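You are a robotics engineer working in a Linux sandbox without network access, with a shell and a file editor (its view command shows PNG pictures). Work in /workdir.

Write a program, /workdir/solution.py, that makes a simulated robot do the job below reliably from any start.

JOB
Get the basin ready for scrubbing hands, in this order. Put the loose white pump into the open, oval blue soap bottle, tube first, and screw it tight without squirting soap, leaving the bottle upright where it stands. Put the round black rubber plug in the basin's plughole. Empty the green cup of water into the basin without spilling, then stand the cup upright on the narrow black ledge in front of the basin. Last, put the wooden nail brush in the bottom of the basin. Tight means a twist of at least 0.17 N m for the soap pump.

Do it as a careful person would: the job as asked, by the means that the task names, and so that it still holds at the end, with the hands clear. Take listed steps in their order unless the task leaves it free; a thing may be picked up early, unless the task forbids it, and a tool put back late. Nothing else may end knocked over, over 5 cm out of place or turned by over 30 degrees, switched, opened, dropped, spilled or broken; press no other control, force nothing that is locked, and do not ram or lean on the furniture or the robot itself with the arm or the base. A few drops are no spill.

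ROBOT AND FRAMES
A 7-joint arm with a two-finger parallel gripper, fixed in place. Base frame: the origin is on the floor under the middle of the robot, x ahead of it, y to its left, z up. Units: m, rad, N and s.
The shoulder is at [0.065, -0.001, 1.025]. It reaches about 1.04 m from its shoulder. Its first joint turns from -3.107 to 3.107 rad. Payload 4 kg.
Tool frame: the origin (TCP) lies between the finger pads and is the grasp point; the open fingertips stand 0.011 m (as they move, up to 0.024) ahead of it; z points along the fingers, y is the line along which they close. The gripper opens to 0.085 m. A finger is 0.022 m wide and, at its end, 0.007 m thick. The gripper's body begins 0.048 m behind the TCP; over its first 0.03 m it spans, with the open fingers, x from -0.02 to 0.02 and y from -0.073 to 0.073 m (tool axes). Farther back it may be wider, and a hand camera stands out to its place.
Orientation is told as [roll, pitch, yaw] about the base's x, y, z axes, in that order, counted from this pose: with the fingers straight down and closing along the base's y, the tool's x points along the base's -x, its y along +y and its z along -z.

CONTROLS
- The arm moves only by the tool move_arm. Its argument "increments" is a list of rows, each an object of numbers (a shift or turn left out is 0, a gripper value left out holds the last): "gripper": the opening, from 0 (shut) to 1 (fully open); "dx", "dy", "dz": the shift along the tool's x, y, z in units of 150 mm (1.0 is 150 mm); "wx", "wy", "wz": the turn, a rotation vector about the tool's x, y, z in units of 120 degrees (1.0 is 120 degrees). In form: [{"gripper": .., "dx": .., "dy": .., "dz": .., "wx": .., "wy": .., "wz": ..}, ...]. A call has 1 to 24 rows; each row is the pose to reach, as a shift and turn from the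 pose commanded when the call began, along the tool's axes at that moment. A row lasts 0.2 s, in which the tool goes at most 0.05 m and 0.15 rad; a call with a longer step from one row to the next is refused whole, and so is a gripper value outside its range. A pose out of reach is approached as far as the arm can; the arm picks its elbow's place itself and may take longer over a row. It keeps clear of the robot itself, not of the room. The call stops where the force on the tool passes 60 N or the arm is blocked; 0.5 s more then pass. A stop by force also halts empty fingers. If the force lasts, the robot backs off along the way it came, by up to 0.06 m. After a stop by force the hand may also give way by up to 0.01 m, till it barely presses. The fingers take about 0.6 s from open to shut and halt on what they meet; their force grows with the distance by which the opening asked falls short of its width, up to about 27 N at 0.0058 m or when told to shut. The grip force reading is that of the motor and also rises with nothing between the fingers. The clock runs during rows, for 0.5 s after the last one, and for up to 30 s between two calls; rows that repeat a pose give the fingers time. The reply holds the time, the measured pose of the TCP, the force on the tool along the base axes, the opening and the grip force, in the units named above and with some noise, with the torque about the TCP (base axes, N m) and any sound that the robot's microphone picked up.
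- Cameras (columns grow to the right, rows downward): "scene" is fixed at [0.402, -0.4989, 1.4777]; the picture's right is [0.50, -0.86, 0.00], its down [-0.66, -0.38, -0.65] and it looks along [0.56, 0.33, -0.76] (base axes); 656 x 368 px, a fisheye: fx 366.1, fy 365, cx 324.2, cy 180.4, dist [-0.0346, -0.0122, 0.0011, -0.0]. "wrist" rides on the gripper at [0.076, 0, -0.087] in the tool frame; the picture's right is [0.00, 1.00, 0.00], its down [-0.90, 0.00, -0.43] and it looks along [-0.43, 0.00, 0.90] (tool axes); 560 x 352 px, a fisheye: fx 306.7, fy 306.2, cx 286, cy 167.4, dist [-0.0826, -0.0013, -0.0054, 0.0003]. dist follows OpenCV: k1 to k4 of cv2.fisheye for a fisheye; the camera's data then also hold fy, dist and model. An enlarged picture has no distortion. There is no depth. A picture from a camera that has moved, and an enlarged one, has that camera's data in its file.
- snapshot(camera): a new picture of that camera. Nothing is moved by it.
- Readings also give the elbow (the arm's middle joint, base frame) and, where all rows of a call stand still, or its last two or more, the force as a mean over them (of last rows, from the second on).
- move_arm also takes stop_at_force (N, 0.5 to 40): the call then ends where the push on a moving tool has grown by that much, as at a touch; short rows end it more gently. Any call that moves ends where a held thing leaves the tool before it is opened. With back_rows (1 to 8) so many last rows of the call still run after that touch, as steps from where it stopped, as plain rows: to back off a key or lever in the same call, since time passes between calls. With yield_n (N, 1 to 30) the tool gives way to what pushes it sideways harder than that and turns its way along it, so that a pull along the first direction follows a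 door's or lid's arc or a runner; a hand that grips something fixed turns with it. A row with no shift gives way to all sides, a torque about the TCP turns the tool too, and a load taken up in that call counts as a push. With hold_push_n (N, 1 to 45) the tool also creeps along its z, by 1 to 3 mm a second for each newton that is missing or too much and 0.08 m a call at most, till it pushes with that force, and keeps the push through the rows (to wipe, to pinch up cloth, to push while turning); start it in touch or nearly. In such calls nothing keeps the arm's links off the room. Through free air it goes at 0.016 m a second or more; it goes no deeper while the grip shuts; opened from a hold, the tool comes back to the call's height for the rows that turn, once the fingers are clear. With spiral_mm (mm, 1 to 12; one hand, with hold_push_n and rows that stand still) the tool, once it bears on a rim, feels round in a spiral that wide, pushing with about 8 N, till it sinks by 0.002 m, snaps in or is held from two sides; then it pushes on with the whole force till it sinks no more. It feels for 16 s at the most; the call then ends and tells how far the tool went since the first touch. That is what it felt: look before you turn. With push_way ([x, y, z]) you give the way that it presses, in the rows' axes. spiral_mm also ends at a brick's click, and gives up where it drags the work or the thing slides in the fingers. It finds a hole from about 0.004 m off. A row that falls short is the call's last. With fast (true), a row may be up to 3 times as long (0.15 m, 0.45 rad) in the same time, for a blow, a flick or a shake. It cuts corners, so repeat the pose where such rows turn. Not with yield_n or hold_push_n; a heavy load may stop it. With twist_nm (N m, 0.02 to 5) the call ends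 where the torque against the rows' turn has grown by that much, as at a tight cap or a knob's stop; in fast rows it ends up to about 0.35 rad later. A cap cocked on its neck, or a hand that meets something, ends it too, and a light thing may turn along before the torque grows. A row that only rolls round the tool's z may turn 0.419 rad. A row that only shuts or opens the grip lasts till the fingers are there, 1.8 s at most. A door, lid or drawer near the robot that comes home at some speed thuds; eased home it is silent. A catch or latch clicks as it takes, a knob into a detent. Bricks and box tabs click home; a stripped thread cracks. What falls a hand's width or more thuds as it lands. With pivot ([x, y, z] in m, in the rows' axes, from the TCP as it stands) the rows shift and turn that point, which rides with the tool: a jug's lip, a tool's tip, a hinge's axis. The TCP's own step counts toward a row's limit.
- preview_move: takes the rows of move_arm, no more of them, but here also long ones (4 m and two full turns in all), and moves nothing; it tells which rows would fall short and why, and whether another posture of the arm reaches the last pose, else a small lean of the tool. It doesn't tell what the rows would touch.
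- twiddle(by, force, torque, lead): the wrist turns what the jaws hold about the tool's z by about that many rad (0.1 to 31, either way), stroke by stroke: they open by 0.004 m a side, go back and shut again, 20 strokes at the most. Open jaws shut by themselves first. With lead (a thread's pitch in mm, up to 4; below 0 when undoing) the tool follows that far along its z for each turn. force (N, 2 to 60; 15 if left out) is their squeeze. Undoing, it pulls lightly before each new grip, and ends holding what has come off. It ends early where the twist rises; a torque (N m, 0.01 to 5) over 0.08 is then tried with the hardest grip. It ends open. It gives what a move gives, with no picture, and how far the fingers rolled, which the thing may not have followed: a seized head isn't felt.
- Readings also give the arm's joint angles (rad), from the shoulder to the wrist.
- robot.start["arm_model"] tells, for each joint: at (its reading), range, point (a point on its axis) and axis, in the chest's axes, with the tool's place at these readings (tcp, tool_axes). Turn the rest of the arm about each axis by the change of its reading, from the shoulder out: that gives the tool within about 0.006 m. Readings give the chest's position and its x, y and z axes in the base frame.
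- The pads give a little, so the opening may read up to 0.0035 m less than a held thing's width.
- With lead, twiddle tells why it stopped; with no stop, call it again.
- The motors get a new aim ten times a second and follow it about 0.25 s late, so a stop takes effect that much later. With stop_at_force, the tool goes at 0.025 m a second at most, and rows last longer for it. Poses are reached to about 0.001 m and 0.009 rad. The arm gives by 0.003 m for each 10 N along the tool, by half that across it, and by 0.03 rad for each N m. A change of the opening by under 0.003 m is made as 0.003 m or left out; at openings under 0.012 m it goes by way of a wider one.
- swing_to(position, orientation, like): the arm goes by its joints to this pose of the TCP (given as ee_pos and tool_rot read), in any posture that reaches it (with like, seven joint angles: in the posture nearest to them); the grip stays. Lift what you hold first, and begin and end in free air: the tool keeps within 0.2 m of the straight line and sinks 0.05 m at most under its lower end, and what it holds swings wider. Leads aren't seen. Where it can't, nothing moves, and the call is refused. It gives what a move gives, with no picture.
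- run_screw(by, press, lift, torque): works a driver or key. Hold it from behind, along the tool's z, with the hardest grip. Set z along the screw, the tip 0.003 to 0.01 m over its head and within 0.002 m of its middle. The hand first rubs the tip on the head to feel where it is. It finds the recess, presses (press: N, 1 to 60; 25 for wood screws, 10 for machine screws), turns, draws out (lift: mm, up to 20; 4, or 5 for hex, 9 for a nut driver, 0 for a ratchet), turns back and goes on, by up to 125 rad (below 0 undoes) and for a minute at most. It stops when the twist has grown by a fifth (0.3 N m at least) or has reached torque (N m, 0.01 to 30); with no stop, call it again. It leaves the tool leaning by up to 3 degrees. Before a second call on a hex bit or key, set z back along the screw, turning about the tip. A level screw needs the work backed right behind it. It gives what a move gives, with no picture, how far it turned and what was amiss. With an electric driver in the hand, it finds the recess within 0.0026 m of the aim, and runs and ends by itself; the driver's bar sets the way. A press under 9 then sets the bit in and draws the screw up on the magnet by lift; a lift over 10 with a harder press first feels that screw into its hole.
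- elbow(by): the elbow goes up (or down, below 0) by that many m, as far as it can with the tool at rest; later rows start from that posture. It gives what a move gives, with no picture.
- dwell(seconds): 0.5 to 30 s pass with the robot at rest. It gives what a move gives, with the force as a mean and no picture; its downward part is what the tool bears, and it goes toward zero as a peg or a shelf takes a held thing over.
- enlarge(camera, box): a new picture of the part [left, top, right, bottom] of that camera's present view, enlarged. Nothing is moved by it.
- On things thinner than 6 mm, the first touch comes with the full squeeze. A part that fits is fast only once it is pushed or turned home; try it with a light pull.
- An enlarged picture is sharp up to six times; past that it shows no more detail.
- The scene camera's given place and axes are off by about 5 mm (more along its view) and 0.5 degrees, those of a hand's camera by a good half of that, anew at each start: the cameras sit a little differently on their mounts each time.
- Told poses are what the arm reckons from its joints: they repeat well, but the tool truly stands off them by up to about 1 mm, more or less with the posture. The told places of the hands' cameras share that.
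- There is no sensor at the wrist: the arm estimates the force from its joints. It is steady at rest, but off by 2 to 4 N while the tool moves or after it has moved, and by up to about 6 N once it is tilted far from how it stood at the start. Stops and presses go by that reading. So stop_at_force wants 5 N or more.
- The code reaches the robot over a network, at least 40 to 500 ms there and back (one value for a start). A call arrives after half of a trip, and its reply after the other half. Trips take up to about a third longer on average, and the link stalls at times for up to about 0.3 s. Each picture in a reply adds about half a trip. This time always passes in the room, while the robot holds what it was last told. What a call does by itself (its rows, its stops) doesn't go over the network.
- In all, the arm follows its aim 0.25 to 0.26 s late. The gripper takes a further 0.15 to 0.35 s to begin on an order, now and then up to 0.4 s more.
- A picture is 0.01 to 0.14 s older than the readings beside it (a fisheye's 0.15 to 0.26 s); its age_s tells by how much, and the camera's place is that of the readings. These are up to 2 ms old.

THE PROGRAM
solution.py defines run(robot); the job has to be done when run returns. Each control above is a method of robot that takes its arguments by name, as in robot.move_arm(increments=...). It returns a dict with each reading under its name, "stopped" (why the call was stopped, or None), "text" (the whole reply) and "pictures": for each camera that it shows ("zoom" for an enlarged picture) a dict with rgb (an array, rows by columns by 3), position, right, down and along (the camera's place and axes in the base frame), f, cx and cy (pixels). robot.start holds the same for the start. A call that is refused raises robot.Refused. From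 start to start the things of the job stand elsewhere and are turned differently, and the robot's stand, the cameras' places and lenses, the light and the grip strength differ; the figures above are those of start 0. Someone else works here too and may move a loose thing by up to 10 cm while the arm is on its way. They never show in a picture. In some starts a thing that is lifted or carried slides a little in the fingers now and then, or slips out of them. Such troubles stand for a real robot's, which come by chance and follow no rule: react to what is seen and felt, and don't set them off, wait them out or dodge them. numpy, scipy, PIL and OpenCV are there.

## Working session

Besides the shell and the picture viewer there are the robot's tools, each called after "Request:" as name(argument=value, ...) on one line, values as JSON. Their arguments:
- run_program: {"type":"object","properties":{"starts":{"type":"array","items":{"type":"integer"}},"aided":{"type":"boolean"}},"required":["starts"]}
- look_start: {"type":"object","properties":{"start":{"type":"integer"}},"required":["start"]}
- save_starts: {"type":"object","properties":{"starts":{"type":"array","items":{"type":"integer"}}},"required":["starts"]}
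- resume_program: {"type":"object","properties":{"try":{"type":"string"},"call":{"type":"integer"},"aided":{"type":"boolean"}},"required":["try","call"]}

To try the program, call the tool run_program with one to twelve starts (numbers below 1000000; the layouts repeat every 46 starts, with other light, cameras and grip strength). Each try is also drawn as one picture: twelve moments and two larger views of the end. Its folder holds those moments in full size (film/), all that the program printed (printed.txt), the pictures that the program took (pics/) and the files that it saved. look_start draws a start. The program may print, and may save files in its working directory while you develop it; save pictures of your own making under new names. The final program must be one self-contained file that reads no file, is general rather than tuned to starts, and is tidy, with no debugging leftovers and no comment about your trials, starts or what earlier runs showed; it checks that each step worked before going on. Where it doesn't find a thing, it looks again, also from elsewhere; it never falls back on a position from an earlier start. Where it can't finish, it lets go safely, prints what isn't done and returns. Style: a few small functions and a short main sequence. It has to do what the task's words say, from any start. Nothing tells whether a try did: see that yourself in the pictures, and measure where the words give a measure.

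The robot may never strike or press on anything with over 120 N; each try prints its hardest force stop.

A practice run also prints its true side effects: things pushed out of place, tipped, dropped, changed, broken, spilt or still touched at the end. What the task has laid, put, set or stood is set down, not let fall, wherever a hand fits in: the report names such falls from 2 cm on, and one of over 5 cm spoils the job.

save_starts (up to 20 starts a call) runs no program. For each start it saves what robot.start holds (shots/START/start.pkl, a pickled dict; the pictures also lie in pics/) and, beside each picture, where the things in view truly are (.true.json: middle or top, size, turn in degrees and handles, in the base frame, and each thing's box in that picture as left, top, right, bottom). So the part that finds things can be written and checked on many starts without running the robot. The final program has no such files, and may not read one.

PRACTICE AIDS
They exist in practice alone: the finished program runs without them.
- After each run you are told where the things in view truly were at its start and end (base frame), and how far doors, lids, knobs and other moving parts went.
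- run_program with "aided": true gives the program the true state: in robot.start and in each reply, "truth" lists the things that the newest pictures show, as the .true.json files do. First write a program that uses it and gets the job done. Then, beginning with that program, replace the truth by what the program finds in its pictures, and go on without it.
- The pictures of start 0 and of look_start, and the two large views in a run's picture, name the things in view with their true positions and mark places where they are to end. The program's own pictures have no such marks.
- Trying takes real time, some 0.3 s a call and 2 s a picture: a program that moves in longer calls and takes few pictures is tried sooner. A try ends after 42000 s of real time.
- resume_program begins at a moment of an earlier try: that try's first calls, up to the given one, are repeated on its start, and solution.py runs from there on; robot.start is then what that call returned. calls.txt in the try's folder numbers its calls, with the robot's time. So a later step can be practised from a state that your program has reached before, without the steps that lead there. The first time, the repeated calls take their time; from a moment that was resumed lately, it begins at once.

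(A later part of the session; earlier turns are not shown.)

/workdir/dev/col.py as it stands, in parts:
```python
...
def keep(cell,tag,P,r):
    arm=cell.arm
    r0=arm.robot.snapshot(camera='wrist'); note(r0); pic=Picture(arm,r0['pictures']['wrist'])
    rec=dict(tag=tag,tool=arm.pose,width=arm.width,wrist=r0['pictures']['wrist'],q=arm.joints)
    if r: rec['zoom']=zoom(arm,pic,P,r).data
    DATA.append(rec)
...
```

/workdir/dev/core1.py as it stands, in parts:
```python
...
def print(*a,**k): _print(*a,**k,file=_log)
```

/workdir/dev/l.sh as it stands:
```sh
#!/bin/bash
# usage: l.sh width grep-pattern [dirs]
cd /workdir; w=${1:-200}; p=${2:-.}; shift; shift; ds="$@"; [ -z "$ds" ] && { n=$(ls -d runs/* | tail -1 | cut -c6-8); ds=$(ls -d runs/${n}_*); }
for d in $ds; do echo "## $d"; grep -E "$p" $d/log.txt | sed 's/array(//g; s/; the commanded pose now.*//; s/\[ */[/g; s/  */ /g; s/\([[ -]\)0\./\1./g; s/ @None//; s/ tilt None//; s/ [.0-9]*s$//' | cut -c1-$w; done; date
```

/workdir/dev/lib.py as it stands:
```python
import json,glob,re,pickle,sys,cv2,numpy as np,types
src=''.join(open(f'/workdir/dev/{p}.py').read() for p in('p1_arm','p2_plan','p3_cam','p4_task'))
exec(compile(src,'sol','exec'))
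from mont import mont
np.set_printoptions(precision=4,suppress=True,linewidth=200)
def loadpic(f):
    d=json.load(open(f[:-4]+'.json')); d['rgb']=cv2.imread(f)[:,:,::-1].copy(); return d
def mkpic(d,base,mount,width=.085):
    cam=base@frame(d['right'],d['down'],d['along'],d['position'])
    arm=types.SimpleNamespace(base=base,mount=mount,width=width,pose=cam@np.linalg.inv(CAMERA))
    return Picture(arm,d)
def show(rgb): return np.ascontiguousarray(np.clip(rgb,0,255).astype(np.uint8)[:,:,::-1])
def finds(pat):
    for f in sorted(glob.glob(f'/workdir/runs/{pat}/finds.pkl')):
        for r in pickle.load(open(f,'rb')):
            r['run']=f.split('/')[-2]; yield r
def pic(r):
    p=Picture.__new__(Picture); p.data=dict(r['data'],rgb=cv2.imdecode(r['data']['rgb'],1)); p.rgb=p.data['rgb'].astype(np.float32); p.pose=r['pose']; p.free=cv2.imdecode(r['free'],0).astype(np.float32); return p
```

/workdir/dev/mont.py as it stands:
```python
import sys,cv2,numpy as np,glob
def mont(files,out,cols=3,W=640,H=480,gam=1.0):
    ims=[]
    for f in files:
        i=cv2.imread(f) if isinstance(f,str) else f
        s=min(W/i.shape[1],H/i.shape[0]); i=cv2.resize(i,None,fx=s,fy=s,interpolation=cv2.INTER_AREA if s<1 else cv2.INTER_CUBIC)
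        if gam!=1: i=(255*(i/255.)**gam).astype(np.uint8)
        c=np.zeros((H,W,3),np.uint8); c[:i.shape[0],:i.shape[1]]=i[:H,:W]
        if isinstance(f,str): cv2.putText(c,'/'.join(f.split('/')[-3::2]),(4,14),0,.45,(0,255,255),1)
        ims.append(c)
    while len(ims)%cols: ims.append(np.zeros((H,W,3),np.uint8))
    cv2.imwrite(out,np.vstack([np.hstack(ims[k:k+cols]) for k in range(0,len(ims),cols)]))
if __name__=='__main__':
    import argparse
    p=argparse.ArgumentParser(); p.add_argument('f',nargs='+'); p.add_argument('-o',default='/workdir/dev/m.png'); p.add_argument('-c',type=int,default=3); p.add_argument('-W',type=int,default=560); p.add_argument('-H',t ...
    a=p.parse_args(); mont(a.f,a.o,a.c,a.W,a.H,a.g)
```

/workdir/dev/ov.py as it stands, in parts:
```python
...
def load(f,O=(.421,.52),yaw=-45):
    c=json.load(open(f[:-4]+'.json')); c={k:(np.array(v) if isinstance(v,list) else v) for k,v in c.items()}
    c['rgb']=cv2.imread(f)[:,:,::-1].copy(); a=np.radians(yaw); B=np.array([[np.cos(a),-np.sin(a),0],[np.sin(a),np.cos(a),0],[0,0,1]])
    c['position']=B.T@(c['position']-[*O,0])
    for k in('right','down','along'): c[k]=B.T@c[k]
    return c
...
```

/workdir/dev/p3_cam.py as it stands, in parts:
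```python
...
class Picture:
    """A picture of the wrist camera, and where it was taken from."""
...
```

```bash
cd /workdir/dev; ./l.sh 200 . runs/032_start212 | grep -B7 -m2 "no way"; ./l.sh 200 . runs/032_start210 | grep -B6 -m1 "no way"; ./l.sh 200 . runs/032_start211 | grep -A8 -m1 " H pump";  ./l.sh 100 'feel_for|neck' runs/032_start206 | awk 'NR<4 || NR%2==1' | sed 's/q \[[^]]*\]//; s/m feel_for_neck<insert_pump//'
```

```text
 H pump in tool [-.5 -. .3] world [.3 -.1 -.5] tilt 90 expected 90 @ None None
 f insert_pump tube .66 [.0092 -.2062] 155 off 3.9
m reach<insert_pump 95.5 [.107 -.2432 .8011] q [.1 .7 -.3 2.1 -.7 .5 2.3] F [-. -. -.] w .0276 44.2 
m reach<insert_pump 97.7 [.1071 -.2437 1.001 ] q [.2 .2 -.2 1.9 -.5 1.1 1.9] F [1. -. -1.] w .0276 43.5 
m reach<travel<bring<insert_ 98.9 [.1076 -.2439 1.0404] q [.2 .2 -.2 1.8 -.5 1.2 1.8] F [1. -1. -1.] w .0276 44.2 
m swing<swing<travel<bring<i 102.6 [.1086 -.3568 .9619] q [1. .2 -.2 2. .3 1.3 1.3] F [-1. -1. -.] w .0276 43.6 
m swing<swing<swing<travel<b 105.1 [.1041 -.3133 .988 ] q [1.3 .2 -.1 2.1 .7 1.3 1. ] F [-2. -2. -1.] w .0276 43.7 
!! the arm finds no way to its place swing<swing<swing<swing<tr
--
 H pump in tool [-.5 2.2 .3] world [1. 2. -.5] tilt 90 expected 90 @ None None
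 f insert_pump tube .66 [.0087 -.2038] 155 off 6.0
m reach<insert_pump 173.3 [.1082 -.2427 .8008] q [.1 .7 -.4 2.1 -.7 .5 2.2] F [. -2. -1.] w .0276 44.2 
m reach<insert_pump 175.5 [.1077 -.2429 1.0014] q [.1 .2 -.3 1.9 -.5 1.1 1.9] F [. . -2.] w .0276 44.0 
m reach<travel<bring<insert_ 176.9 [.1075 -.242 1.0396] q [.1 .2 -.3 1.8 -.5 1.2 1.8] F [. -. -2.] w .0276 43.8 
m swing<swing<travel<bring<i 180.5 [.1019 -.3512 .9605] q [1. .2 -.2 2. .3 1.3 1.3] F [. -1. -.] w .0276 43.8 
m swing<swing<swing<travel<b 183.0 [.093 -.31 .9871] q [1.4 .3 -.1 2.1 .7 1.3 1. ] F [-2. -2. -1.] w .0276 43.6 
!! the arm finds no way to its place swing<swing<swing<swing<tr
m reach<insert_pump 91.3 [.1032 -.2441 .8025] q [.4 .6 -.2 2. -.5 .5 1.8] F [1. 2. -1.] w .0275 31.6 
m reach<insert_pump 93.2 [.1016 -.2439 1.0026] q [.4 .3 -.1 1.7 -.3 1.1 1.6] F [. 1. -1.] w .0275 31.9 
m reach<travel<bring<insert_ 94.1 [.1025 -.244 1.0404] q [.4 .3 -.1 1.6 -.3 1.2 1.5] F [1. 1. .] w .0275 32.0 
m swing<swing<travel<bring<i 97.5 [.1213 -.3511 .9628] q [1.1 .3 -.1 1.9 .5 1.3 1.1] F [-2. -1. 1.] w .0275 31.4 
m swing<swing<swing<travel<b 99.7 [.1094 -.3138 .9926] q [1.4 .4 -.1 2. .9 1.3 .8] F [. -1. .] w .0275 32.0 
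m swing<swing<swing<swing<tr 101.3 [.0737 -.2867 1.0158] q [1.6 .4 -.1 2.1 1.1 1.3 .7] F [. -. -1.] w .0275 31.2 
!! the arm finds no way to its place swing<swing<swing<swing<tr
 H pump in tool [.4 -.1 1. ] world [-.9 .2 -.5] tilt 90 expected 90 @ None None
 f insert_pump tube .61 [.0093 -.2092] 154 off 2.2
m reach<insert_pump 88.9 [.1101 -.247 .8008] q [.3 .8 -.1 1.8 -.9 .8 2.4] F [. 1. -1.] w .0277 24.5 
m reach<insert_pump 91.0 [.1106 -.248 1.0006] q [.3 .4 -. 1.7 -.7 1.2 2. ] F [. 1. -1.] w .0277 24.2 
m reach<travel<bring<insert_ 92.0 [.1115 -.2472 1.0398] q [.3 .4 -. 1.6 -.7 1.3 1.9] F [. 2. -1.] w .0277 25.2 
m swing<travel<bring<insert_ 97.8 [.0198 -.2579 1.0398] q [1.5 .4 . 1.8 1. 1.2 1.1] F [1. -2. 1.] w .0277 24.8 
m reach<travel<bring<insert_ 98.8 [.0046 -.2579 1.0097] q [1.5 .4 . 1.8 1. 1.2 1. ] F [2. . 1.] w .0277 24.6 
 H pump in tool [.7 -.3 .1] world [-.1 -.4 -.6] tilt 1 expected 0 @ None None
 P .0 .49
## runs/032_start206
 f look_at<locate<locate_bott neck 1.07 [.0132 -.2487] 0 off 12.5 err [.7 .7] 0 z .805 tilt 0
 f look_at<locate<locate_bott neck .97 [.0132 -.2487] 0 off .0 err [.7 .7] 0 z .805 tilt 0
 107.1 [.0055 -.2552 .8831]  F [. -. -2.] w .02
 110.5 [.0044 -.2552 .883 ]  F [-1. . -2.] w .0
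 113.7 [.0058 -.2572 .8828]  F [-2. -. -1.] w .
 116.8 [.0062 -.2536 .883 ]  F [-. 1. -3.] w .0
 120.1 [.0039 -.2551 .8831]  F [. 1. -2.] w .02
 123.2 [.0069 -.2567 .8831]  F [. -2. -3.] w .
 126.6 [.0052 -.2532 .8831]  F [-1. 1. -1.] w 
 130.0 [.004 -.2573 .8829]  F [1. 2. -3.] w .0
 133.2 [.0078 -.2552 .8834]  F [-1. 1. -1.] w 
 136.4 [.003 -.2539 .8832]  F [1. . -1.] w .02
 139.5 [.0068 -.2578 .8836]  F [-1. 1. -2.] w 
 142.8 [.006 -.253 .8832]  F [-1. 1. -1.] w .0
 146.2 [.0029 -.2566 .8832]  F [1. . -1.] w .0
 149.5 [.0081 -.2559 .8836]  F [-1. . -4.] w .
 152.6 [.0041 -.2519 .8841]  F [. -2. -2.] w .
 155.7 [.0051 -.2583 .8847]  F [1. 3. .] w .02
 158.8 [.0081 -.2532 .8839]  F [-1. 1. -2.] w 
 161.9 [.0027 -.2556 .8845]  F [-. 1. -.] w .0
 165.0 [.0068 -.2576 .8843]  F [-2. 1. -2.] w 
 168.2 [.0056 -.2516 .884 ]  F [1. -1. -3.] w 
 171.3 [.0029 -.2579 .8846]  F [-. . .] w .02
 174.4 [.0092 -.255 .8839]  F [-. 1. -1.] w .
 177.7 [.0022 -.2527 .8847]  F [-1. 2. -3.] w
 180.9 [.0057 -.2595 .8846]  F [-1. 1. -.] w 
 184.0 [.0075 -.2519 .8838]  F [-. 1. -1.] w 
 188.2 [.0051 -.2558 .8753]  F [-1. 4. -2.] w
```

```bash
cd /workdir/dev && cat > t27.py <<'EOF'
from lib import *
def slides(pat):
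    for f in sorted(glob.glob(f'/workdir/runs/{pat}/keep.pkl')):
        K=pickle.load(open(f,'rb'))
        for i,k in enumerate(K):
            if k['name']=='slide':
                ps=[]
                for q in k['pics']:
                    p=Picture.__new__(Picture); p.data=q['data']; p.rgb=p.data['rgb'].astype(np.float32); p.pose=q['pose']; p.free=np.ones(p.rgb.shape[:2],np.float32); ps.append(p)
                yield f.split('/')[-2],ps,k['lying'],k['true']['pump']['tilt']
if __name__=='__main__':
  outs=[]
  for run,ps,lying,t in slides('032*'):
    if run[-3:] in('201','205') : outs+=[show(255*(p.rgb/255)**.6) for p in ps]; print(run,t,[p.rgb.shape for p in ps])
  mont(outs,'m.png',4,330,330)
EOF
python3 t27.py
```

```text
032_start201 11 [(560, 560, 3), (560, 560, 3), (560, 560, 3), (560, 560, 3)]
032_start201 0 [(560, 560, 3), (560, 560, 3), (560, 560, 3), (560, 560, 3)]
032_start205 4 [(560, 560, 3), (560, 560, 3), (560, 560, 3), (560, 560, 3)]
```

View /workdir/dev/m.png

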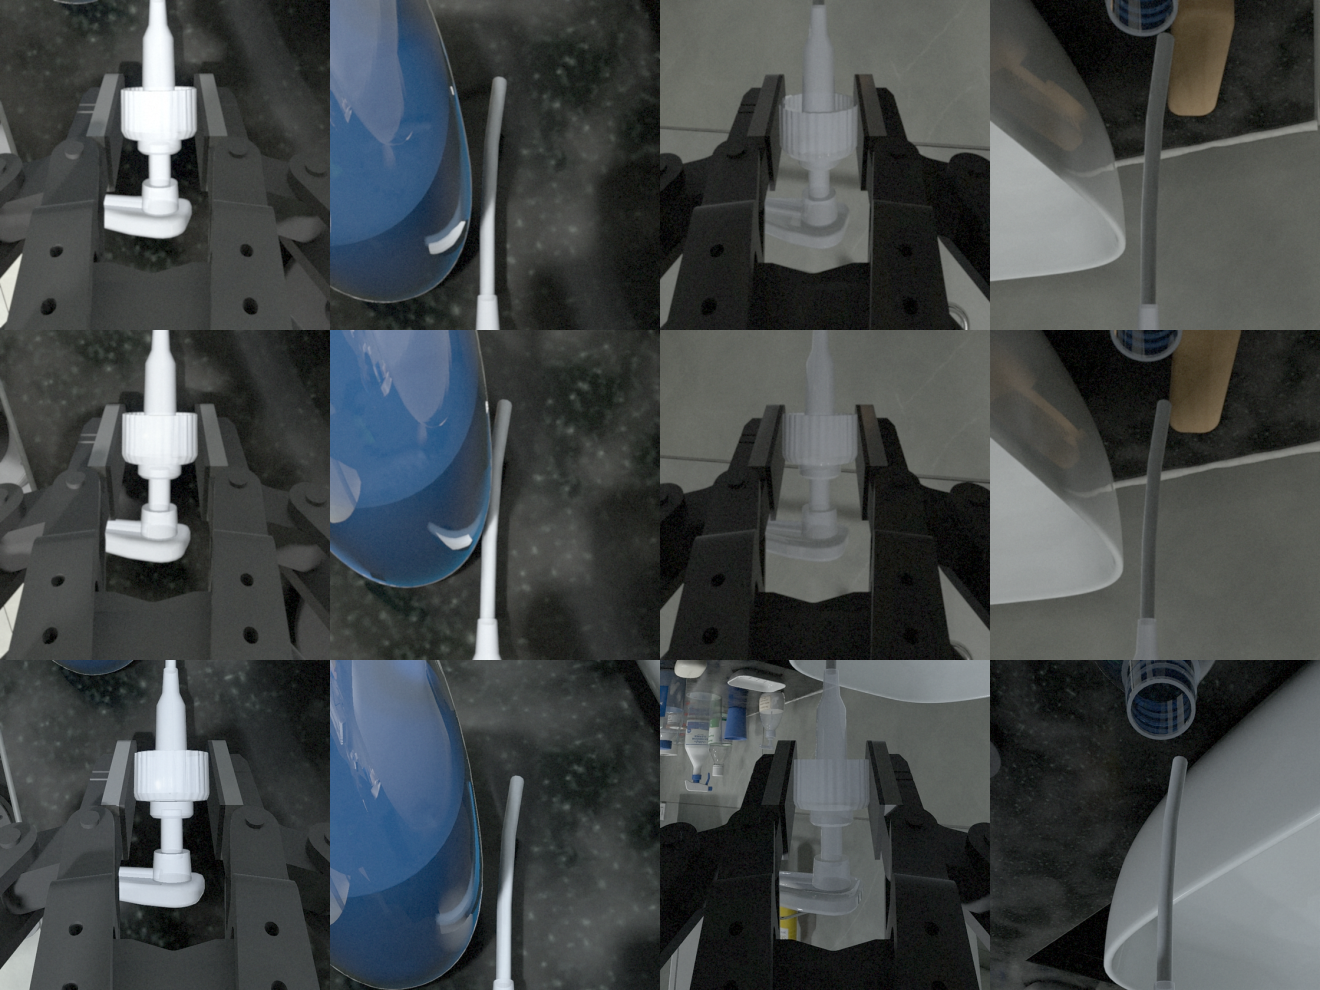

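```bash
cd /workdir/dev && wc -l p*.py shim.py && cat p1_arm.py p2_plan.py
```

```text
  203 p1_arm.py
  145 p2_plan.py
  264 p3_cam.py
  363 p4_task.py
   21 pic.py
   83 shim.py
 1079 total
"""Get a basin ready: screw the pump into the soap bottle, plug the basin, empty the cup, put the brush in.

Poses are 4 x 4 matrices in the basin's frame: the origin is on the floor under the basin's middle,
x runs to the right along the basin, y towards the wall with the tap, z up.
"""
from collections import namedtuple
from contextlib import suppress
from itertools import product

import cv2
import numpy as np
from scipy.spatial.transform import Rotation, Slerp

X, Y, Z = np.eye(3)
DEG = np.pi / 180
FINGERS_DOWN = np.diag([-1., 1., -1., 1.])
OPEN = .085


class Trouble(Exception):
    """A step did not come out as it should."""


def require(condition, complaint):
    if not condition:
        raise Trouble(complaint)


# ---------------------------------------------------------------- geometry

def shift(x=0., y=0., z=0.):
    pose = np.eye(4)
    pose[:3, 3] = x, y, z
    return pose


def turn(axis, angle):
    pose = np.eye(4)
    pose[:3, :3] = cv2.Rodrigues(np.asarray(axis, float) * angle)[0]
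    return pose


def frame(x, y, z, origin):
    return np.vstack([np.column_stack([x, y, z, origin]), [0, 0, 0, 1]])


def place(pose):
    return pose[..., :3, 3]


def carry(pose, points):
    """Points given in the frame of a pose, as seen from outside it."""
    return points @ np.swapaxes(pose[..., :3, :3], -1, -2) + place(pose)[..., None, :]


def yaw_of(pose):
    return np.arctan2(pose[1, 0], pose[0, 0])


def gap(a, b):
    return np.linalg.norm(place(a) - place(b), axis=-1)


def angle_between(a, b):
    return Rotation.from_matrix(a[:3, :3].T @ b[:3, :3]).magnitude()


def at_least(pose, x=-np.inf, z=-np.inf):
    return shift(max(0, x - pose[0, 3]), 0, max(0, z - pose[2, 3])) @ pose


def wrap(angle, period=2 * np.pi):
    return (angle + period / 2) % period - period / 2


def headings(step):
    return np.arange(0, 360, step) * DEG


def pointing(heading, tilt, lean=0.):
    """The tool tilted from straight down towards a heading, camera on top, and leant sideways."""
    return turn(Z, heading) @ turn(X, lean) @ turn(Y, np.pi - tilt) @ turn(Z, np.pi)


def resample(poses, step=.04, spin=.13, count=None):
    """Evenly spaced poses along a path, without its first."""
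    poses = np.array(poses)
    turns = Rotation.from_matrix(poses[:, :3, :3])
    effort = np.maximum(gap(poses[1:], poses[:-1]) / step, (turns[1:] * turns[:-1].inv()).magnitude() / spin)
    marks = np.r_[0, np.cumsum(effort + 1e-6)]
    stops = np.linspace(0, marks[-1], (count or int(marks[-1]) + 1) + 1)[1:]
    path = np.tile(np.eye(4), (len(stops), 1, 1))
    path[:, :3, :3] = Slerp(marks, turns)(stops).as_matrix()
    path[:, :3, 3] = np.transpose([np.interp(stops, marks, axis) for axis in place(poses).T])
    return path


# ---------------------------------------------------------------- the arm

class Arm:
    """The robot's controls, readings and kinematics in a frame of one's choice."""

    UPPER_ARM, FOREARM, HAND = .42, .314, .31

    def __init__(self, robot):
        self.robot, self.reply = robot, robot.start
        self.base, self.mount = np.eye(4), np.eye(4)
        self.set_frame(np.eye(4))

    def set_frame(self, origin):
        """Go on in the frame that has this pose in the present one."""
        start, model = self.robot.start, self.robot.start['arm_model']
        self.base, self.missed = np.linalg.inv(origin) @ self.base, []
        chest = self.base @ frame(*start['chest axes'], start['chest position'])
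        self.zero, self.limits = np.array(model['at']), np.array(model['range'])
        self.pivots = carry(chest, np.array(model['point']))
        self.shafts = np.array(model['axis']) @ chest[:3, :3].T
        self.shafts /= np.linalg.norm(self.shafts, axis=1, keepdims=True)
        self.tool = chest @ frame(*model['tool_axes'], model['tcp'])
        self.read(self.reply)

    def read(self, reply):
        self.reply, self.joints, self.width = reply, np.array(reply['joint angles']), reply['gripper_width']
        roll, pitch, yaw = reply['tool_rot']
        self.pose = self.base @ shift(*reply['ee_pos']) @ turn(Z, yaw) @ turn(Y, pitch) @ turn(X, roll) @ FINGERS_DOWN
        self.force = self.base[:3, :3] @ reply['wrist_force']
        return reply['stopped']

    def forward(self, joints):
        """Tool poses, joint places and joint axes for rows of joint angles."""
        link = np.tile(np.eye(4), (len(joints), 1, 1))
        pivots, shafts = np.zeros((2, len(joints), 7, 3))
        for i in range(7):
            pivots[:, i], shafts[:, i] = link[:, :3] @ np.r_[self.pivots[i], 1], link[:, :3, :3] @ self.shafts[i]
            bend = Rotation.from_rotvec(np.outer(joints[:, i] - self.zero[i], self.shafts[i])).as_matrix()
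            link[:, :3, :3] = link[:, :3, :3] @ bend
            link[:, :3, 3] = pivots[:, i] - link[:, :3, :3] @ self.pivots[i]
        return link @ self.tool, pivots, shafts

    def postures(self, poses):
        """Joint angles with the elbow up, and how much reach there is to spare, for rows of tool poses."""
        wrist = (place(poses) - self.HAND * poses[:, :3, 2] - self.pivots[1]) @ self.base[:3, :3]
        upper, fore, far = self.UPPER_ARM, self.FOREARM, np.linalg.norm(wrist, axis=1)
        span = np.clip(far, .15, upper + fore - .001)
        joints = np.zeros((len(poses), 7))
        joints[:, 0] = np.arctan2(wrist[:, 1], wrist[:, 0])
        joints[:, 3] = np.arccos((span ** 2 - upper ** 2 - fore ** 2) / (2 * upper * fore))
        joints[:, 1] = np.arccos(wrist[:, 2] / far) - np.arcsin(fore * np.sin(joints[:, 3]) / span)
        rest = np.swapaxes(self.forward(joints)[0], 1, 2)[:, :3, :3] @ poses[:, :3, :3]
        joints[:, 4] = np.arctan2(rest[:, 1, 2], -rest[:, 0, 2])
        joints[:, 5] = np.arccos(np.clip(rest[:, 2, 2], -1, 1))
        joints[:, 6] = np.arctan2(rest[:, 2, 1], rest[:, 2, 0])
        return joints, upper + fore - far

    def send(self, poses, **options):
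        """One call with a row for each pose; tells why it stopped, if it did."""
        rows = []
        for step in np.linalg.inv(self.pose) @ poses:
            values = np.r_[place(step) / .15, Rotation.from_matrix(step[:3, :3]).as_rotvec() / (120 * DEG)]
            rows.append(dict(zip(('dx', 'dy', 'dz', 'wx', 'wy', 'wz'), values.tolist())))
        return self.read(self.robot.move_arm(increments=rows, **options))

    def move(self, *poses, step=.04, spin=.13, **options):
        """Go through poses, till something stops the arm."""
        path = resample([self.pose, *poses], step, spin)
        for part in np.array_split(path, -(-len(path) // 22)):
            stopped = self.send(part, **options)
            if stopped:
                return stopped
        return None

    def reach(self, pose, within=.001, **pace):
        """Go to a pose in free air and correct what it was missed by."""
        for _ in range(4):
            stopped = self.move(pose, **pace)
            if stopped or gap(self.pose, pose) < within:
                break
        require(not stopped, 'the arm was stopped on its way')
        if gap(self.pose, pose) > .005:
            self.missed.append(pose)
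            raise Trouble('the arm cannot get to its place')

    def swing(self, pose, joints, halvings=3):
        """Go to a pose by the joints, in parts if it is too far for one swing."""
        goal = np.linalg.inv(self.base) @ pose
        angles = Rotation.from_matrix((goal @ FINGERS_DOWN)[:3, :3]).as_euler('xyz').tolist()
        try:
            stopped = self.read(self.robot.swing_to(position=place(goal).tolist(), orientation=angles,
                                                    like=joints.tolist()))
            require(not stopped, 'the arm was stopped on its way')
        except self.robot.Refused:
            require(halvings, 'the arm finds no way to its place')
            halfway = (self.joints + joints) / 2
            self.swing(self.forward(halfway[None])[0][0], halfway, halvings - 1)
            self.swing(pose, joints, halvings - 1)

    def press(self, force, rows=6, **options):
        """Stand still and push straight down; a force of 1 N takes an earlier push off again."""
        return self.send([self.pose] * rows, hold_push_n=force, push_way=(-self.pose[2, :3]).tolist(), **options)

    def grip(self, width):
        self.read(self.robot.move_arm(increments=[{'gripper': float(min(1, width / OPEN))}]))
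        return self.width


# ---------------------------------------------------------------- keeping clear

TOP, RIM, BASIN_FLOOR = .744, .873, .776
BASIN_HALF = np.array([.237, .175])
FURNITURE = [  # opposite corners of boxes
    ((-.9, -2, 0), (-.275, 1, 3)),  # wall on the left
    ((-1, .225, 0), (.56, .9, 3)),  # wall behind the basin
    ((-.025, .075, .99), (.03, .23, 1.12)),  # tap
    ((-.28, .14, 1.22), (.56, .23, 2)),  # towel
    ((-.28, -.33, 1.16), (-.2, -.05, 1.37)),  # towel ring
    ((.585, -.27, 0), (1.5, .3, .91)),  # things at the back of the counter
    ((.66, -.56, 0), (1.5, .3, 1))]  # things farther along the counter
BULK = {  # half length, half width, corner radius, height
    'bottle': (.041, .029, .028, .1), 'pump': (.076, .015, .01, .03), 'plug': (.024, .024, .024, .038),
    'cup': (.037, .037, .037, .1), 'brush': (.048, .018, .008, .034), 'neck': (.013, .013, .013, .122),
    'spout': (.036, .016, .012, .16)}


def box_distance(points, half, radius=0.):
    """Signed distance to a centred box whose upright edges are rounded."""
    beyond = np.abs(points) - half
    x, y, up = beyond[..., 0] + radius, beyond[..., 1] + radius, beyond[..., 2]
    side = np.hypot(np.maximum(x, 0), np.maximum(y, 0)) + np.minimum(np.maximum(x, y), 0) - radius
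    return np.hypot(np.maximum(side, 0), np.maximum(up, 0)) + np.minimum(np.maximum(side, up), 0)


def basin_distance(points):
    """Roughly the signed distance to the basin's shell."""
    flat, z = np.abs(points[..., :2]) / BASIN_HALF + 1e-9, points[..., 2]
    size = (flat ** 4).sum(-1) ** .25
    outside = (size - 1) / np.linalg.norm((flat / size[..., None]) ** 3 / BASIN_HALF, axis=-1)
    outer = outside + np.interp(z, [TOP, .775, .81, RIM], [.04, .02, .008, 0])
    inner = -outside - np.interp(z, [BASIN_FLOOR, .79, .82, RIM], [.09, .05, .025, .012])
    return np.hypot(np.maximum(np.maximum(outer, inner), 0), np.maximum(z - RIM, 0)) + np.minimum(
        np.maximum(np.maximum(outer, inner), z - RIM), 0)


def fingertip(width):
    """How far the fingertips stand ahead of the TCP."""
    return .024 - .013 * (width / OPEN) ** 2.5


def hand_balls(width):
    """The hand as balls: x, y, z in the tool's frame, and radius."""
    pad, tip = width / 2, fingertip(width)
    finger = [(.008, pad + .0035, tip - .003, .004), (.008, pad + .0035, tip - .022, .004),
              (.006, pad + .014, tip - .05, .013), (.006, pad * .6 + .032, -.055, .014),
              (.006, pad * .2 + .05, -.078, .014)]
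    body = [(0, .02, -.068, .021), (.08, .008, -.102, .023), (.055, .025, -.154, .024)]
    return np.array([(x * a, y * b, z, r) for x, y, z, r in finger for a in (-1, 1) for b in (-1, 1)]
                    + [(x, y * b, z, r) for x, y, z, r in body for b in (-1, 1)] + [(-.04, 0, -.103, .022)]
                    + [(0, 0, z, .044) for z in (-.11, -.15, -.19, -.23, -.27, -.31)])


def load_balls(name, hold):
    """A held thing as balls in the tool's frame."""
    length, width, _, height = BULK[name]
    radius = min(width, height / 2)
    centres = np.array([(x, 0, z) for x in np.linspace(radius - length, length - radius, 7)
                        for z in (radius, height - radius)])
    return np.c_[carry(hold, centres), np.full(len(centres), radius)]


class Cell:
    """The arm, where things are known to be, and what is in the hand."""

    def __init__(self, robot):
        self.arm = Arm(robot)
        self.things = {}
        self.load, self.source = np.zeros((0, 4)), None

    def clearance(self, points, ignore=()):
        distances = [basin_distance(points)]
        for low, high in np.array(FURNITURE):
            distances.append(box_distance(points - (low + high) / 2, (high - low) / 2))
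        for name, pose in self.things.items():
            if name in BULK and name not in ignore:
                length, width, radius, height = BULK[name]
                local = (points - place(pose)) @ pose[:3, :3] - Z * height / 2
                distances.append(box_distance(local, (length, width, height / 2), radius))
        return np.min(distances, axis=0)

    def room(self, poses, joints, width=None, load=None, ignore=()):
        """How far hand, load and forearm are from everything else, for rows of poses."""
        arm = self.arm
        balls = np.vstack([hand_balls(arm.width if width is None else width), self.load if load is None else load])
        hand, radii, body = carry(poses, balls[:, :3]), balls[:, 3], balls[:, 2] < -.05
        pivots = arm.forward(joints)[1]
        return np.min([(self.clearance(hand, ignore) - radii).min(1),
                       (hand[..., 2] - radii - TOP)[:, body].min(1),
                       (box_distance(hand - arm.pivots[1] + Z * .5, (.07, .07, .56), .07) - radii).min(1),
                       self.clearance(np.linspace(pivots[:, 3], pivots[:, 5], 5)).min(0) - .055], axis=0)

    def rate(self, paths, **how):
        """A mark for each path: 1 with room to spare everywhere, below 0 where it collides or can't be reached."""
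        arm, poses = self.arm, np.reshape(paths, (-1, 4, 4))
        joints, spare = arm.postures(poses)
        room = self.room(poses, joints, **how)
        slack = np.minimum(joints - arm.limits[:, 0], arm.limits[:, 1] - joints).min(1)
        unlike = [gap(poses, pose) * 5 + np.linalg.norm(poses - pose, axis=(1, 2)) / 2 for pose in arm.missed]
        marks = np.min([room / .025, slack / .35, (joints[:, 5] - .05) / .5, spare / .03, *unlike], axis=0)
        jumps = np.abs(np.diff(joints.reshape(len(paths), -1, 7), axis=1)).max(axis=(1, 2), initial=0)
        return np.where(jumps < 2, marks.reshape(len(paths), -1).min(1).clip(max=1), -9)

    def choose(self, paths, costs=0, **how):
        """The best of some paths, with an eye to their costs."""
        marks = self.rate(paths, **how)
        best = np.argmax(np.where(marks > .3, 9 + marks - costs, marks))
        require(marks[best] > .05, 'there is no clear way')
        return paths[best]

    def effort(self, poses):
        """How far the joints have to turn to get to each pose."""
        return np.abs(self.arm.postures(np.array(poses))[0] - self.arm.joints).max(1)

    def detour(self, goal):
        """The best places to begin and end a swing to a goal: high enough up and far enough from the wall."""
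        arm, routes = self.arm, []
        for left, height in product((-1, -.08, .02), (0, .97, 1.04, 1.11)):
            poses = np.array([arm.pose, at_least(arm.pose, left, height), at_least(goal, left, height), goal])
            stops, spare = arm.postures(poses)
            stops[:2] += arm.joints - stops[0]
            joints = np.vstack([np.linspace(*stops[i:i + 2], count) for i, count in enumerate((5, 24, 5))])
            room = self.room(arm.forward(joints)[0], joints)
            risk = (np.minimum(room - .04, 0) ** 2).sum() * 100 + gap(poses[::2], poses[1::2]).sum() / 10
            within = ((np.abs(stops[1:]) < arm.limits[:, 1] - .03).all() and spare[1:].min() > 0
                      and np.abs(stops[::2] - stops[1::2]).max() < 1.5)
            routes.append((risk + 9 * (not within), room[6:28].min(), poses[1], poses[2], stops[2]))
        _, room, *route = min(routes, key=lambda route: route[0])
        require(room > 0, 'there is no clear way')
        return route

    def travel(self, goal):
        """Go to a pose: straight if that is clear and leaves the elbow up, else by way of the joints."""
        arm = self.arm
        if (abs(arm.joints[2]) > .5 or angle_between(arm.pose, goal) > .8
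                or self.rate([resample([arm.pose, goal], count=16)])[0] < .6):
            begin, end, joints = self.detour(goal)
            if gap(begin, arm.pose) > .005:
                arm.reach(begin, within=.005)
            arm.swing(end, joints)
        if gap(arm.pose, goal) > .005 or angle_between(arm.pose, goal) > .03:
            arm.reach(goal, within=.005)
```

```bash
cd /workdir/dev && cat p3_cam.py
```

```text
# ---------------------------------------------------------------- seeing

def oval(length, width, power=2.):
    round_ = np.exp(1j * np.linspace(0, 2 * np.pi, 96, endpoint=False))
    points = np.c_[round_.real, round_.imag]
    return np.sign(points) * np.abs(points) ** (2 / power) * [length, width]


def turned(*profile):
    """The outline of a thing that is round about x, from pairs of x and radius in mm."""
    side = np.array(profile) / 1000
    return np.vstack([side, side[::-1] * [1, -1]])


def rings(*radii):
    return [oval(radius, radius) for radius in radii]


Part = namedtuple('Part', 'outlines height tint')  # flat outlines, their height over the thing's foot, their colour
WHITE, DARK, ANY = (1.3, 1.3, 1.3, 0), (-1, -1, -1, 300), (0, 0, 0, 0)
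BLUE, GREEN, WOOD = (-5, 0, 5, 0), (-7, 10, -3, -50), (8, 0, -8, 0)
COUNTER = np.array([(-.275, -.305), (.265, -.305), (.265, -.557), (.7, -.557), (.7, -.1), (.25, -.1), (.17, -.145),
                    (-.275, -.14)])
BASIN = Part([oval(.236, .174, 4)], RIM - TOP, WHITE)
SHAPES = {  # the turn in degrees after which a thing looks the same, and its parts
    'washstand': (360, BASIN, Part([COUNTER], 0, DARK)),
    'basin': (180, BASIN),
    'plughole': (0, Part(rings(.0357, .0205), .003, ANY)),
    'bottle': (180, Part([oval(.042, .03)], .037, BLUE)),
    'neck': (0, Part(rings(.0115, .0099), .122, ANY)),
    'pump': (360, Part([turned((-77, 10), (-69, 10), (-69, 6.3), (-59.5, 6.3), (-59.5, 3.8), (-50, 3.8), (-50, 7.5),
                               (-44, 7.5), (-44, 14.2), (-26, 14.2), (-26, 5.7), (-7, 5.7), (-1, 3), (7, 2.8),
                               (7, 2.1), (50, 2.1))], .0145, WHITE)),
    'spout': (360, Part([turned((-9.5, 7), (-8.5, 9.3), (-6.5, 10.3), (7, 10.7), (36.3, 3.7))], .158, WHITE)),
    'tube': (180, Part([turned((-10, 2.1), (10, 2.1))], 0, WHITE)),
    'plug': (0, Part(rings(.0232), .012, ANY)),
    'ring': (180, Part([oval(.0095, .0015, 4)], .034, WHITE)),
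    'cup': (0, Part(rings(.037), .1, GREEN)),
    'brush': (180, Part([oval(.047, .018, 7)], .03, WOOD))}


def extent(part):
    return np.linalg.norm(np.vstack(part.outlines), axis=1).max()


def lattice(plane, reach, step):
    """Points on a pose's x-y plane, so many steps to either side along x and y."""
    x, y = np.meshgrid(*(np.arange(-count, count + 1) * step for count in reach))
    return carry(plane, np.stack([x, y, 0 * x], -1))


def blur(image, sigma):
    return cv2.GaussianBlur(image, (0, 0), sigma)


def edges(image):
    """The direction of edges as the cosine and sine of twice its angle; near 1 in size on a clear edge."""
    down, right = np.gradient(blur(np.atleast_3d(image), .8).reshape(*image.shape[:2], -1), axis=(0, 1))
    field = ((right + 1j * down) ** 2).mean(-1)
    field /= np.sqrt(np.abs(field) * blur(np.abs(field), 2)) + .5
    return [field.real, field.imag]


def stencil(part, yaw, step):
    """A part's edges, and its inside less its surroundings, as filters for a picture with that step."""
    half = int(extent(part) / step) + 6
    body = np.zeros((8 * half + 4,) * 2, np.uint8)
    corners = [(outline @ turn(Z, yaw)[:2, :2].T / step + half) * 4 + 1.5 for outline in part.outlines]
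    cv2.fillPoly(body, [np.round(points * 16).astype(np.int32) for points in corners], 255, shift=4)
    body = cv2.resize(body, None, fx=.25, fy=.25, interpolation=cv2.INTER_AREA).astype(np.float32) / 255
    down, right = np.gradient(body)
    border = (right + 1j * down) ** 2
    border /= np.abs(border).sum()
    around = cv2.dilate(body, np.ones((9, 9))) - body
    return border.real, border.imag, body / body.sum() - around / around.sum()


def project(lens, pose, points):
    """Where a camera at a pose sees points."""
    seen = (points - place(pose)) @ pose[:3, :3]
    off = np.linalg.norm(seen[..., :2], axis=-1, keepdims=True) + 1e-12
    angle = np.minimum(np.arctan2(off, seen[..., 2:]), 1.3)
    fisheye = lens.get('model') == 'fisheye'
    radius = angle * np.polyval([*lens['dist'][::-1], 1], angle ** 2) if fisheye else np.tan(angle)
    return seen[..., :2] / off * radius * [lens['f'], lens.get('fy', lens['f'])] + [lens['cx'], lens['cy']]


class Picture:
    """A picture of the wrist camera, and where it was taken from."""

    def __init__(self, arm, data):
        self.data, self.rgb = data, data['rgb'].astype(np.float32)
        self.pose = arm.base @ frame(data['right'], data['down'], data['along'], data['position']) @ arm.mount
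        self.free = np.ones(self.rgb.shape[:2], np.float32)
        balls = hand_balls(arm.width)[:20]
        for share in np.linspace(0, 1, 8):
            for ball in balls[:-4] * share + balls[4:] * (1 - share):
                centre = carry(arm.pose, ball[None, :3])[0]
                radius = data['f'] * (ball[3] + .002) / np.linalg.norm(centre - place(self.pose))
                cv2.circle(self.free, project(data, self.pose, centre).astype(int).tolist(), int(radius), 0, -1)

    def lay_out(self, plane, reach, step):
        """The picture as it lies on a pose's x-y plane: its colours, and what of it is in view."""
        pixels = project(self.data, self.pose, lattice(plane, reach, step)).astype(np.float32)
        coarser = step * self.data['f'] / gap(plane, self.pose)
        rgb = cv2.remap(blur(self.rgb, coarser / 2.5), pixels, None, cv2.INTER_LINEAR, borderMode=cv2.BORDER_REPLICATE)
        return rgb, cv2.remap(self.free, pixels, None, cv2.INTER_NEAREST)


def tint(rgb, colour):
    return np.clip((rgb @ np.float32(colour[:3]) + colour[3]) / (rgb.sum(-1) + 150), 0, 1)


def match(picture, part, guess, reach, yaws, step):
    """How well a part fits (1 at best), for each yaw and each place within reach of a guess."""
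    margin = int(extent(part) / step) + 7
    rgb, free = picture.lay_out(guess @ shift(z=part.height), reach + margin, step)
    layers = [layer * free for layer in (*edges(rgb), tint(rgb, part.tint))]
    marks = [sum(cv2.filter2D(layer, -1, kernel) for layer, kernel in zip(layers, stencil(part, yaw, step)))
             for yaw in yaws]
    return np.array(marks)[:, margin:-margin, margin:-margin] / (1 + any(part.tint))


def find(picture, name, guess, reach, sweep=180, finest=.0004, allowed=None):
    """Search for a thing round a guess, from coarse to fine; gives how well it fits and its pose."""
    symmetry, *parts = SHAPES[name]
    step, spin = extent(parts[0]) / 24, 6 * DEG
    reach, turns = np.ceil(np.broadcast_to(reach, 2) / step), min(sweep, symmetry // 2) // 6
    while True:
        yaws = np.arange(-turns, turns + 1) * spin
        marks = np.mean([match(picture, part, guess, reach, yaws, step) for part in parts], axis=0)
        points = lattice(guess, reach, step)
        if allowed:
            marks -= ~allowed(points[..., 0], points[..., 1], yaw_of(guess) + yaws[:, None, None])
        best = np.unravel_index(marks.argmax(), marks.shape)
        guess = shift(*points[best[1:]] - place(guess)) @ guess @ turn(Z, yaws[best[0]])
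        if step < 1.4 * max(finest, gap(guess @ shift(z=parts[0].height), picture.pose) / picture.data['f']):
            return marks[best], guess
        step, spin, reach, turns = step / 2, spin / 2, np.minimum(2 * reach, 4), min(turns, 3)


# ---------------------------------------------------------------- looking

CAMERA = shift(.076, 0, -.087) @ turn(Z, 90 * DEG) @ turn(X, -25.5 * DEG)
ON_COUNTER = shift(z=TOP)
SURVEYS = [(.17, -.3, 90), (.4, -.33, 150), (-.02, -.26, 60), (.3, -.25, 30)]  # x, y, heading
SURE = {'bottle': .33, 'pump': .45, 'plug': .5, 'cup': .35, 'brush': .45, 'plughole': .3, 'neck': .6, 'spout': .45}


def snap(arm):
    return Picture(arm, arm.robot.snapshot(camera='wrist')['pictures']['wrist'])


def zoom(arm, point, radius):
    """An enlarged picture of what lies within a radius of a point."""
    lens, camera = arm.robot.start['pictures']['wrist'], arm.pose @ CAMERA
    size = np.array(lens['rgb'].shape[1::-1])
    middle = np.clip(project(lens, camera, point), 20, size - 20)
    half = lens['f'] * np.arctan2(radius, np.linalg.norm(point - place(camera)))
    box = np.r_[np.maximum(middle - half, 0), np.minimum(middle + half, size)]
    return Picture(arm, arm.robot.enlarge(camera='wrist', box=box.astype(int).tolist())['pictures']['zoom'])


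def go_over(cell, point, distance, heading=None, radius=0., tilt=0, opening=OPEN):
    """Bring the camera over a point, as straight as the room allows and with the basin out of the way."""
    options = np.array(list(product((0, .06), headings(15), np.array([0, -15, 15, -30, 30]) * DEG)))
    cameras = np.array([shift(*point) @ pointing(way, tilt * DEG + slant) @ shift(z=-distance - more) @ turn(Z, np.pi / 2)
                        for more, way, slant in options])
    views, shares = cameras @ np.linalg.inv(CAMERA), np.linspace(.1, 1, 12)[:, None]
    sights = point + shares[..., None] * (place(cameras) - point)
    hidden = (basin_distance(sights) < radius * (1 - shares)).any(0)
    turning = cell.effort(views) / 5 if heading is None else np.abs(wrap(options[:, 1] - heading)) / 2
    cell.travel(cell.choose(views[:, None], costs=turning + 2 * hidden + np.abs(options) @ [8, 0, 3], width=OPEN)[0])
    cell.arm.grip(opening)


def look_at(cell, name, guess, heading=None):
    """Look for a thing from above a guess; gives its pose, or None, and the picture."""
    size = extent(SHAPES[name][1])
    point = place(guess) + Z * BULK.get(name, [0])[-1]
    go_over(cell, point, .21, heading, size)
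    picture = zoom(cell.arm, point, size + .03)
    mark, pose = find(picture, name, shift(*place(guess)), .03, finest=.0002)
    return (pose if mark > SURE[name] else None), picture


def on_counter(x, y, _):
    return (x > -.27) & (x < .57) & (y > np.where(x > .25, -.56, -.32)) & (y < np.where(x > .2, -.06, -.13))


def survey(cell, names, first=0):
    """Note roughly where things stand on the counter, looking from one place after another."""
    for x, y, heading in np.roll(SURVEYS, -first, axis=0):
        go_over(cell, np.array([x, y, TOP]), .45, heading * DEG, tilt=-10, opening=0)
        picture = snap(cell.arm)
        fits = {name: find(picture, name, ON_COUNTER @ shift(.15, -.31), (.42, .25), finest=.002, allowed=on_counter)
                for name in names}
        cell.things.update({name: pose for name, (mark, pose) in fits.items() if mark > SURE[name]})
        names = [name for name, (mark, _) in fits.items() if mark <= SURE[name]]
        if not names:
            break


def locate(cell, name, detail=None):
    """Note exactly where a thing is, by itself or by a detail, searching if need be; gives the picture of it."""
    for first in range(3):
        for _ in range(2 if name in cell.things else 0):
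            guess = cell.things[name]
            pose, picture = look_at(cell, detail or name, guess)
            if pose is None:
                break
            cell.things[name] = find(picture, 'ring', pose, 0)[1] if name == 'plug' else pose
            if gap(pose, guess) < .012:
                return picture
        survey(cell, [name], first)
    raise Trouble(f'the {detail or name} is nowhere to be seen')


def before_robot(x, y, yaw):
    """Whether a basin at that place in the base frame would have the robot in front of it."""
    return np.hypot(x + .65 * np.sin(yaw), y - .65 * np.cos(yaw)) < .35


def find_washstand(cell):
    """Set the frame roughly, and find the plughole."""
    arm = cell.arm
    for camera in ('wrist', 'scene', 'wrist', 'wrist'):
        arm.set_frame(arm.base)
        picture = Picture(arm, arm.robot.snapshot(camera=camera)['pictures'][camera])
        mark, pose = find(picture, 'washstand', ON_COUNTER, 1, finest=.004, allowed=before_robot)
        if mark > .15:
            arm.set_frame(shift(z=-TOP) @ pose)
            hole, _ = look_at(cell, 'plughole', shift(z=BASIN_FLOOR - .004))
            if hole is not None:
                return hole
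        elif camera == 'scene':
            arm.move(shift(*(place(arm.pose) - arm.pivots[1]) * [-.2, -.2, 0]) @ arm.pose @ turn(Z, 60 * DEG), stop_at_force=12)
    raise Trouble('the basin is nowhere to be seen')


def calibrate(cell, hole):
    """Correct the camera's place by the plughole's size and by how it seems to move as the hand goes round it."""
    terms, seen = [], []
    for heading in (0, 90, 180):
        pose, picture = look_at(cell, 'plughole', hole, heading * DEG)
        require(pose is not None, 'the plughole is not seen clearly')
        fits = [find(picture, 'plughole', shift(z=rise) @ pose, .003, finest=.0002) for rise in np.linspace(-.011, .011, 23)]
        seen.extend(place(max(fits, key=lambda fit: fit[0])[1]) - place(hole))
        terms.extend(np.c_[X, Y, -picture.pose[:3, :3]])
    x, y, *error = np.linalg.lstsq(terms, seen, rcond=None)[0]
    cell.arm.mount = cell.arm.mount @ shift(*error)
    return shift(x, y) @ hole


def get_bearings(cell):
    hole = calibrate(cell, find_washstand(cell))
    go_over(cell, np.array([0, -.05, RIM]), .36, 90 * DEG, tilt=10)
    mark, basin = find(snap(cell.arm), 'basin', ON_COUNTER, .06, sweep=12, finest=.001)
    require(mark > .35, 'the basin is not seen clearly')
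    origin = shift(z=-TOP) @ basin
    cell.arm.set_frame(origin)
    cell.things['plughole'] = np.linalg.inv(origin) @ hole
```

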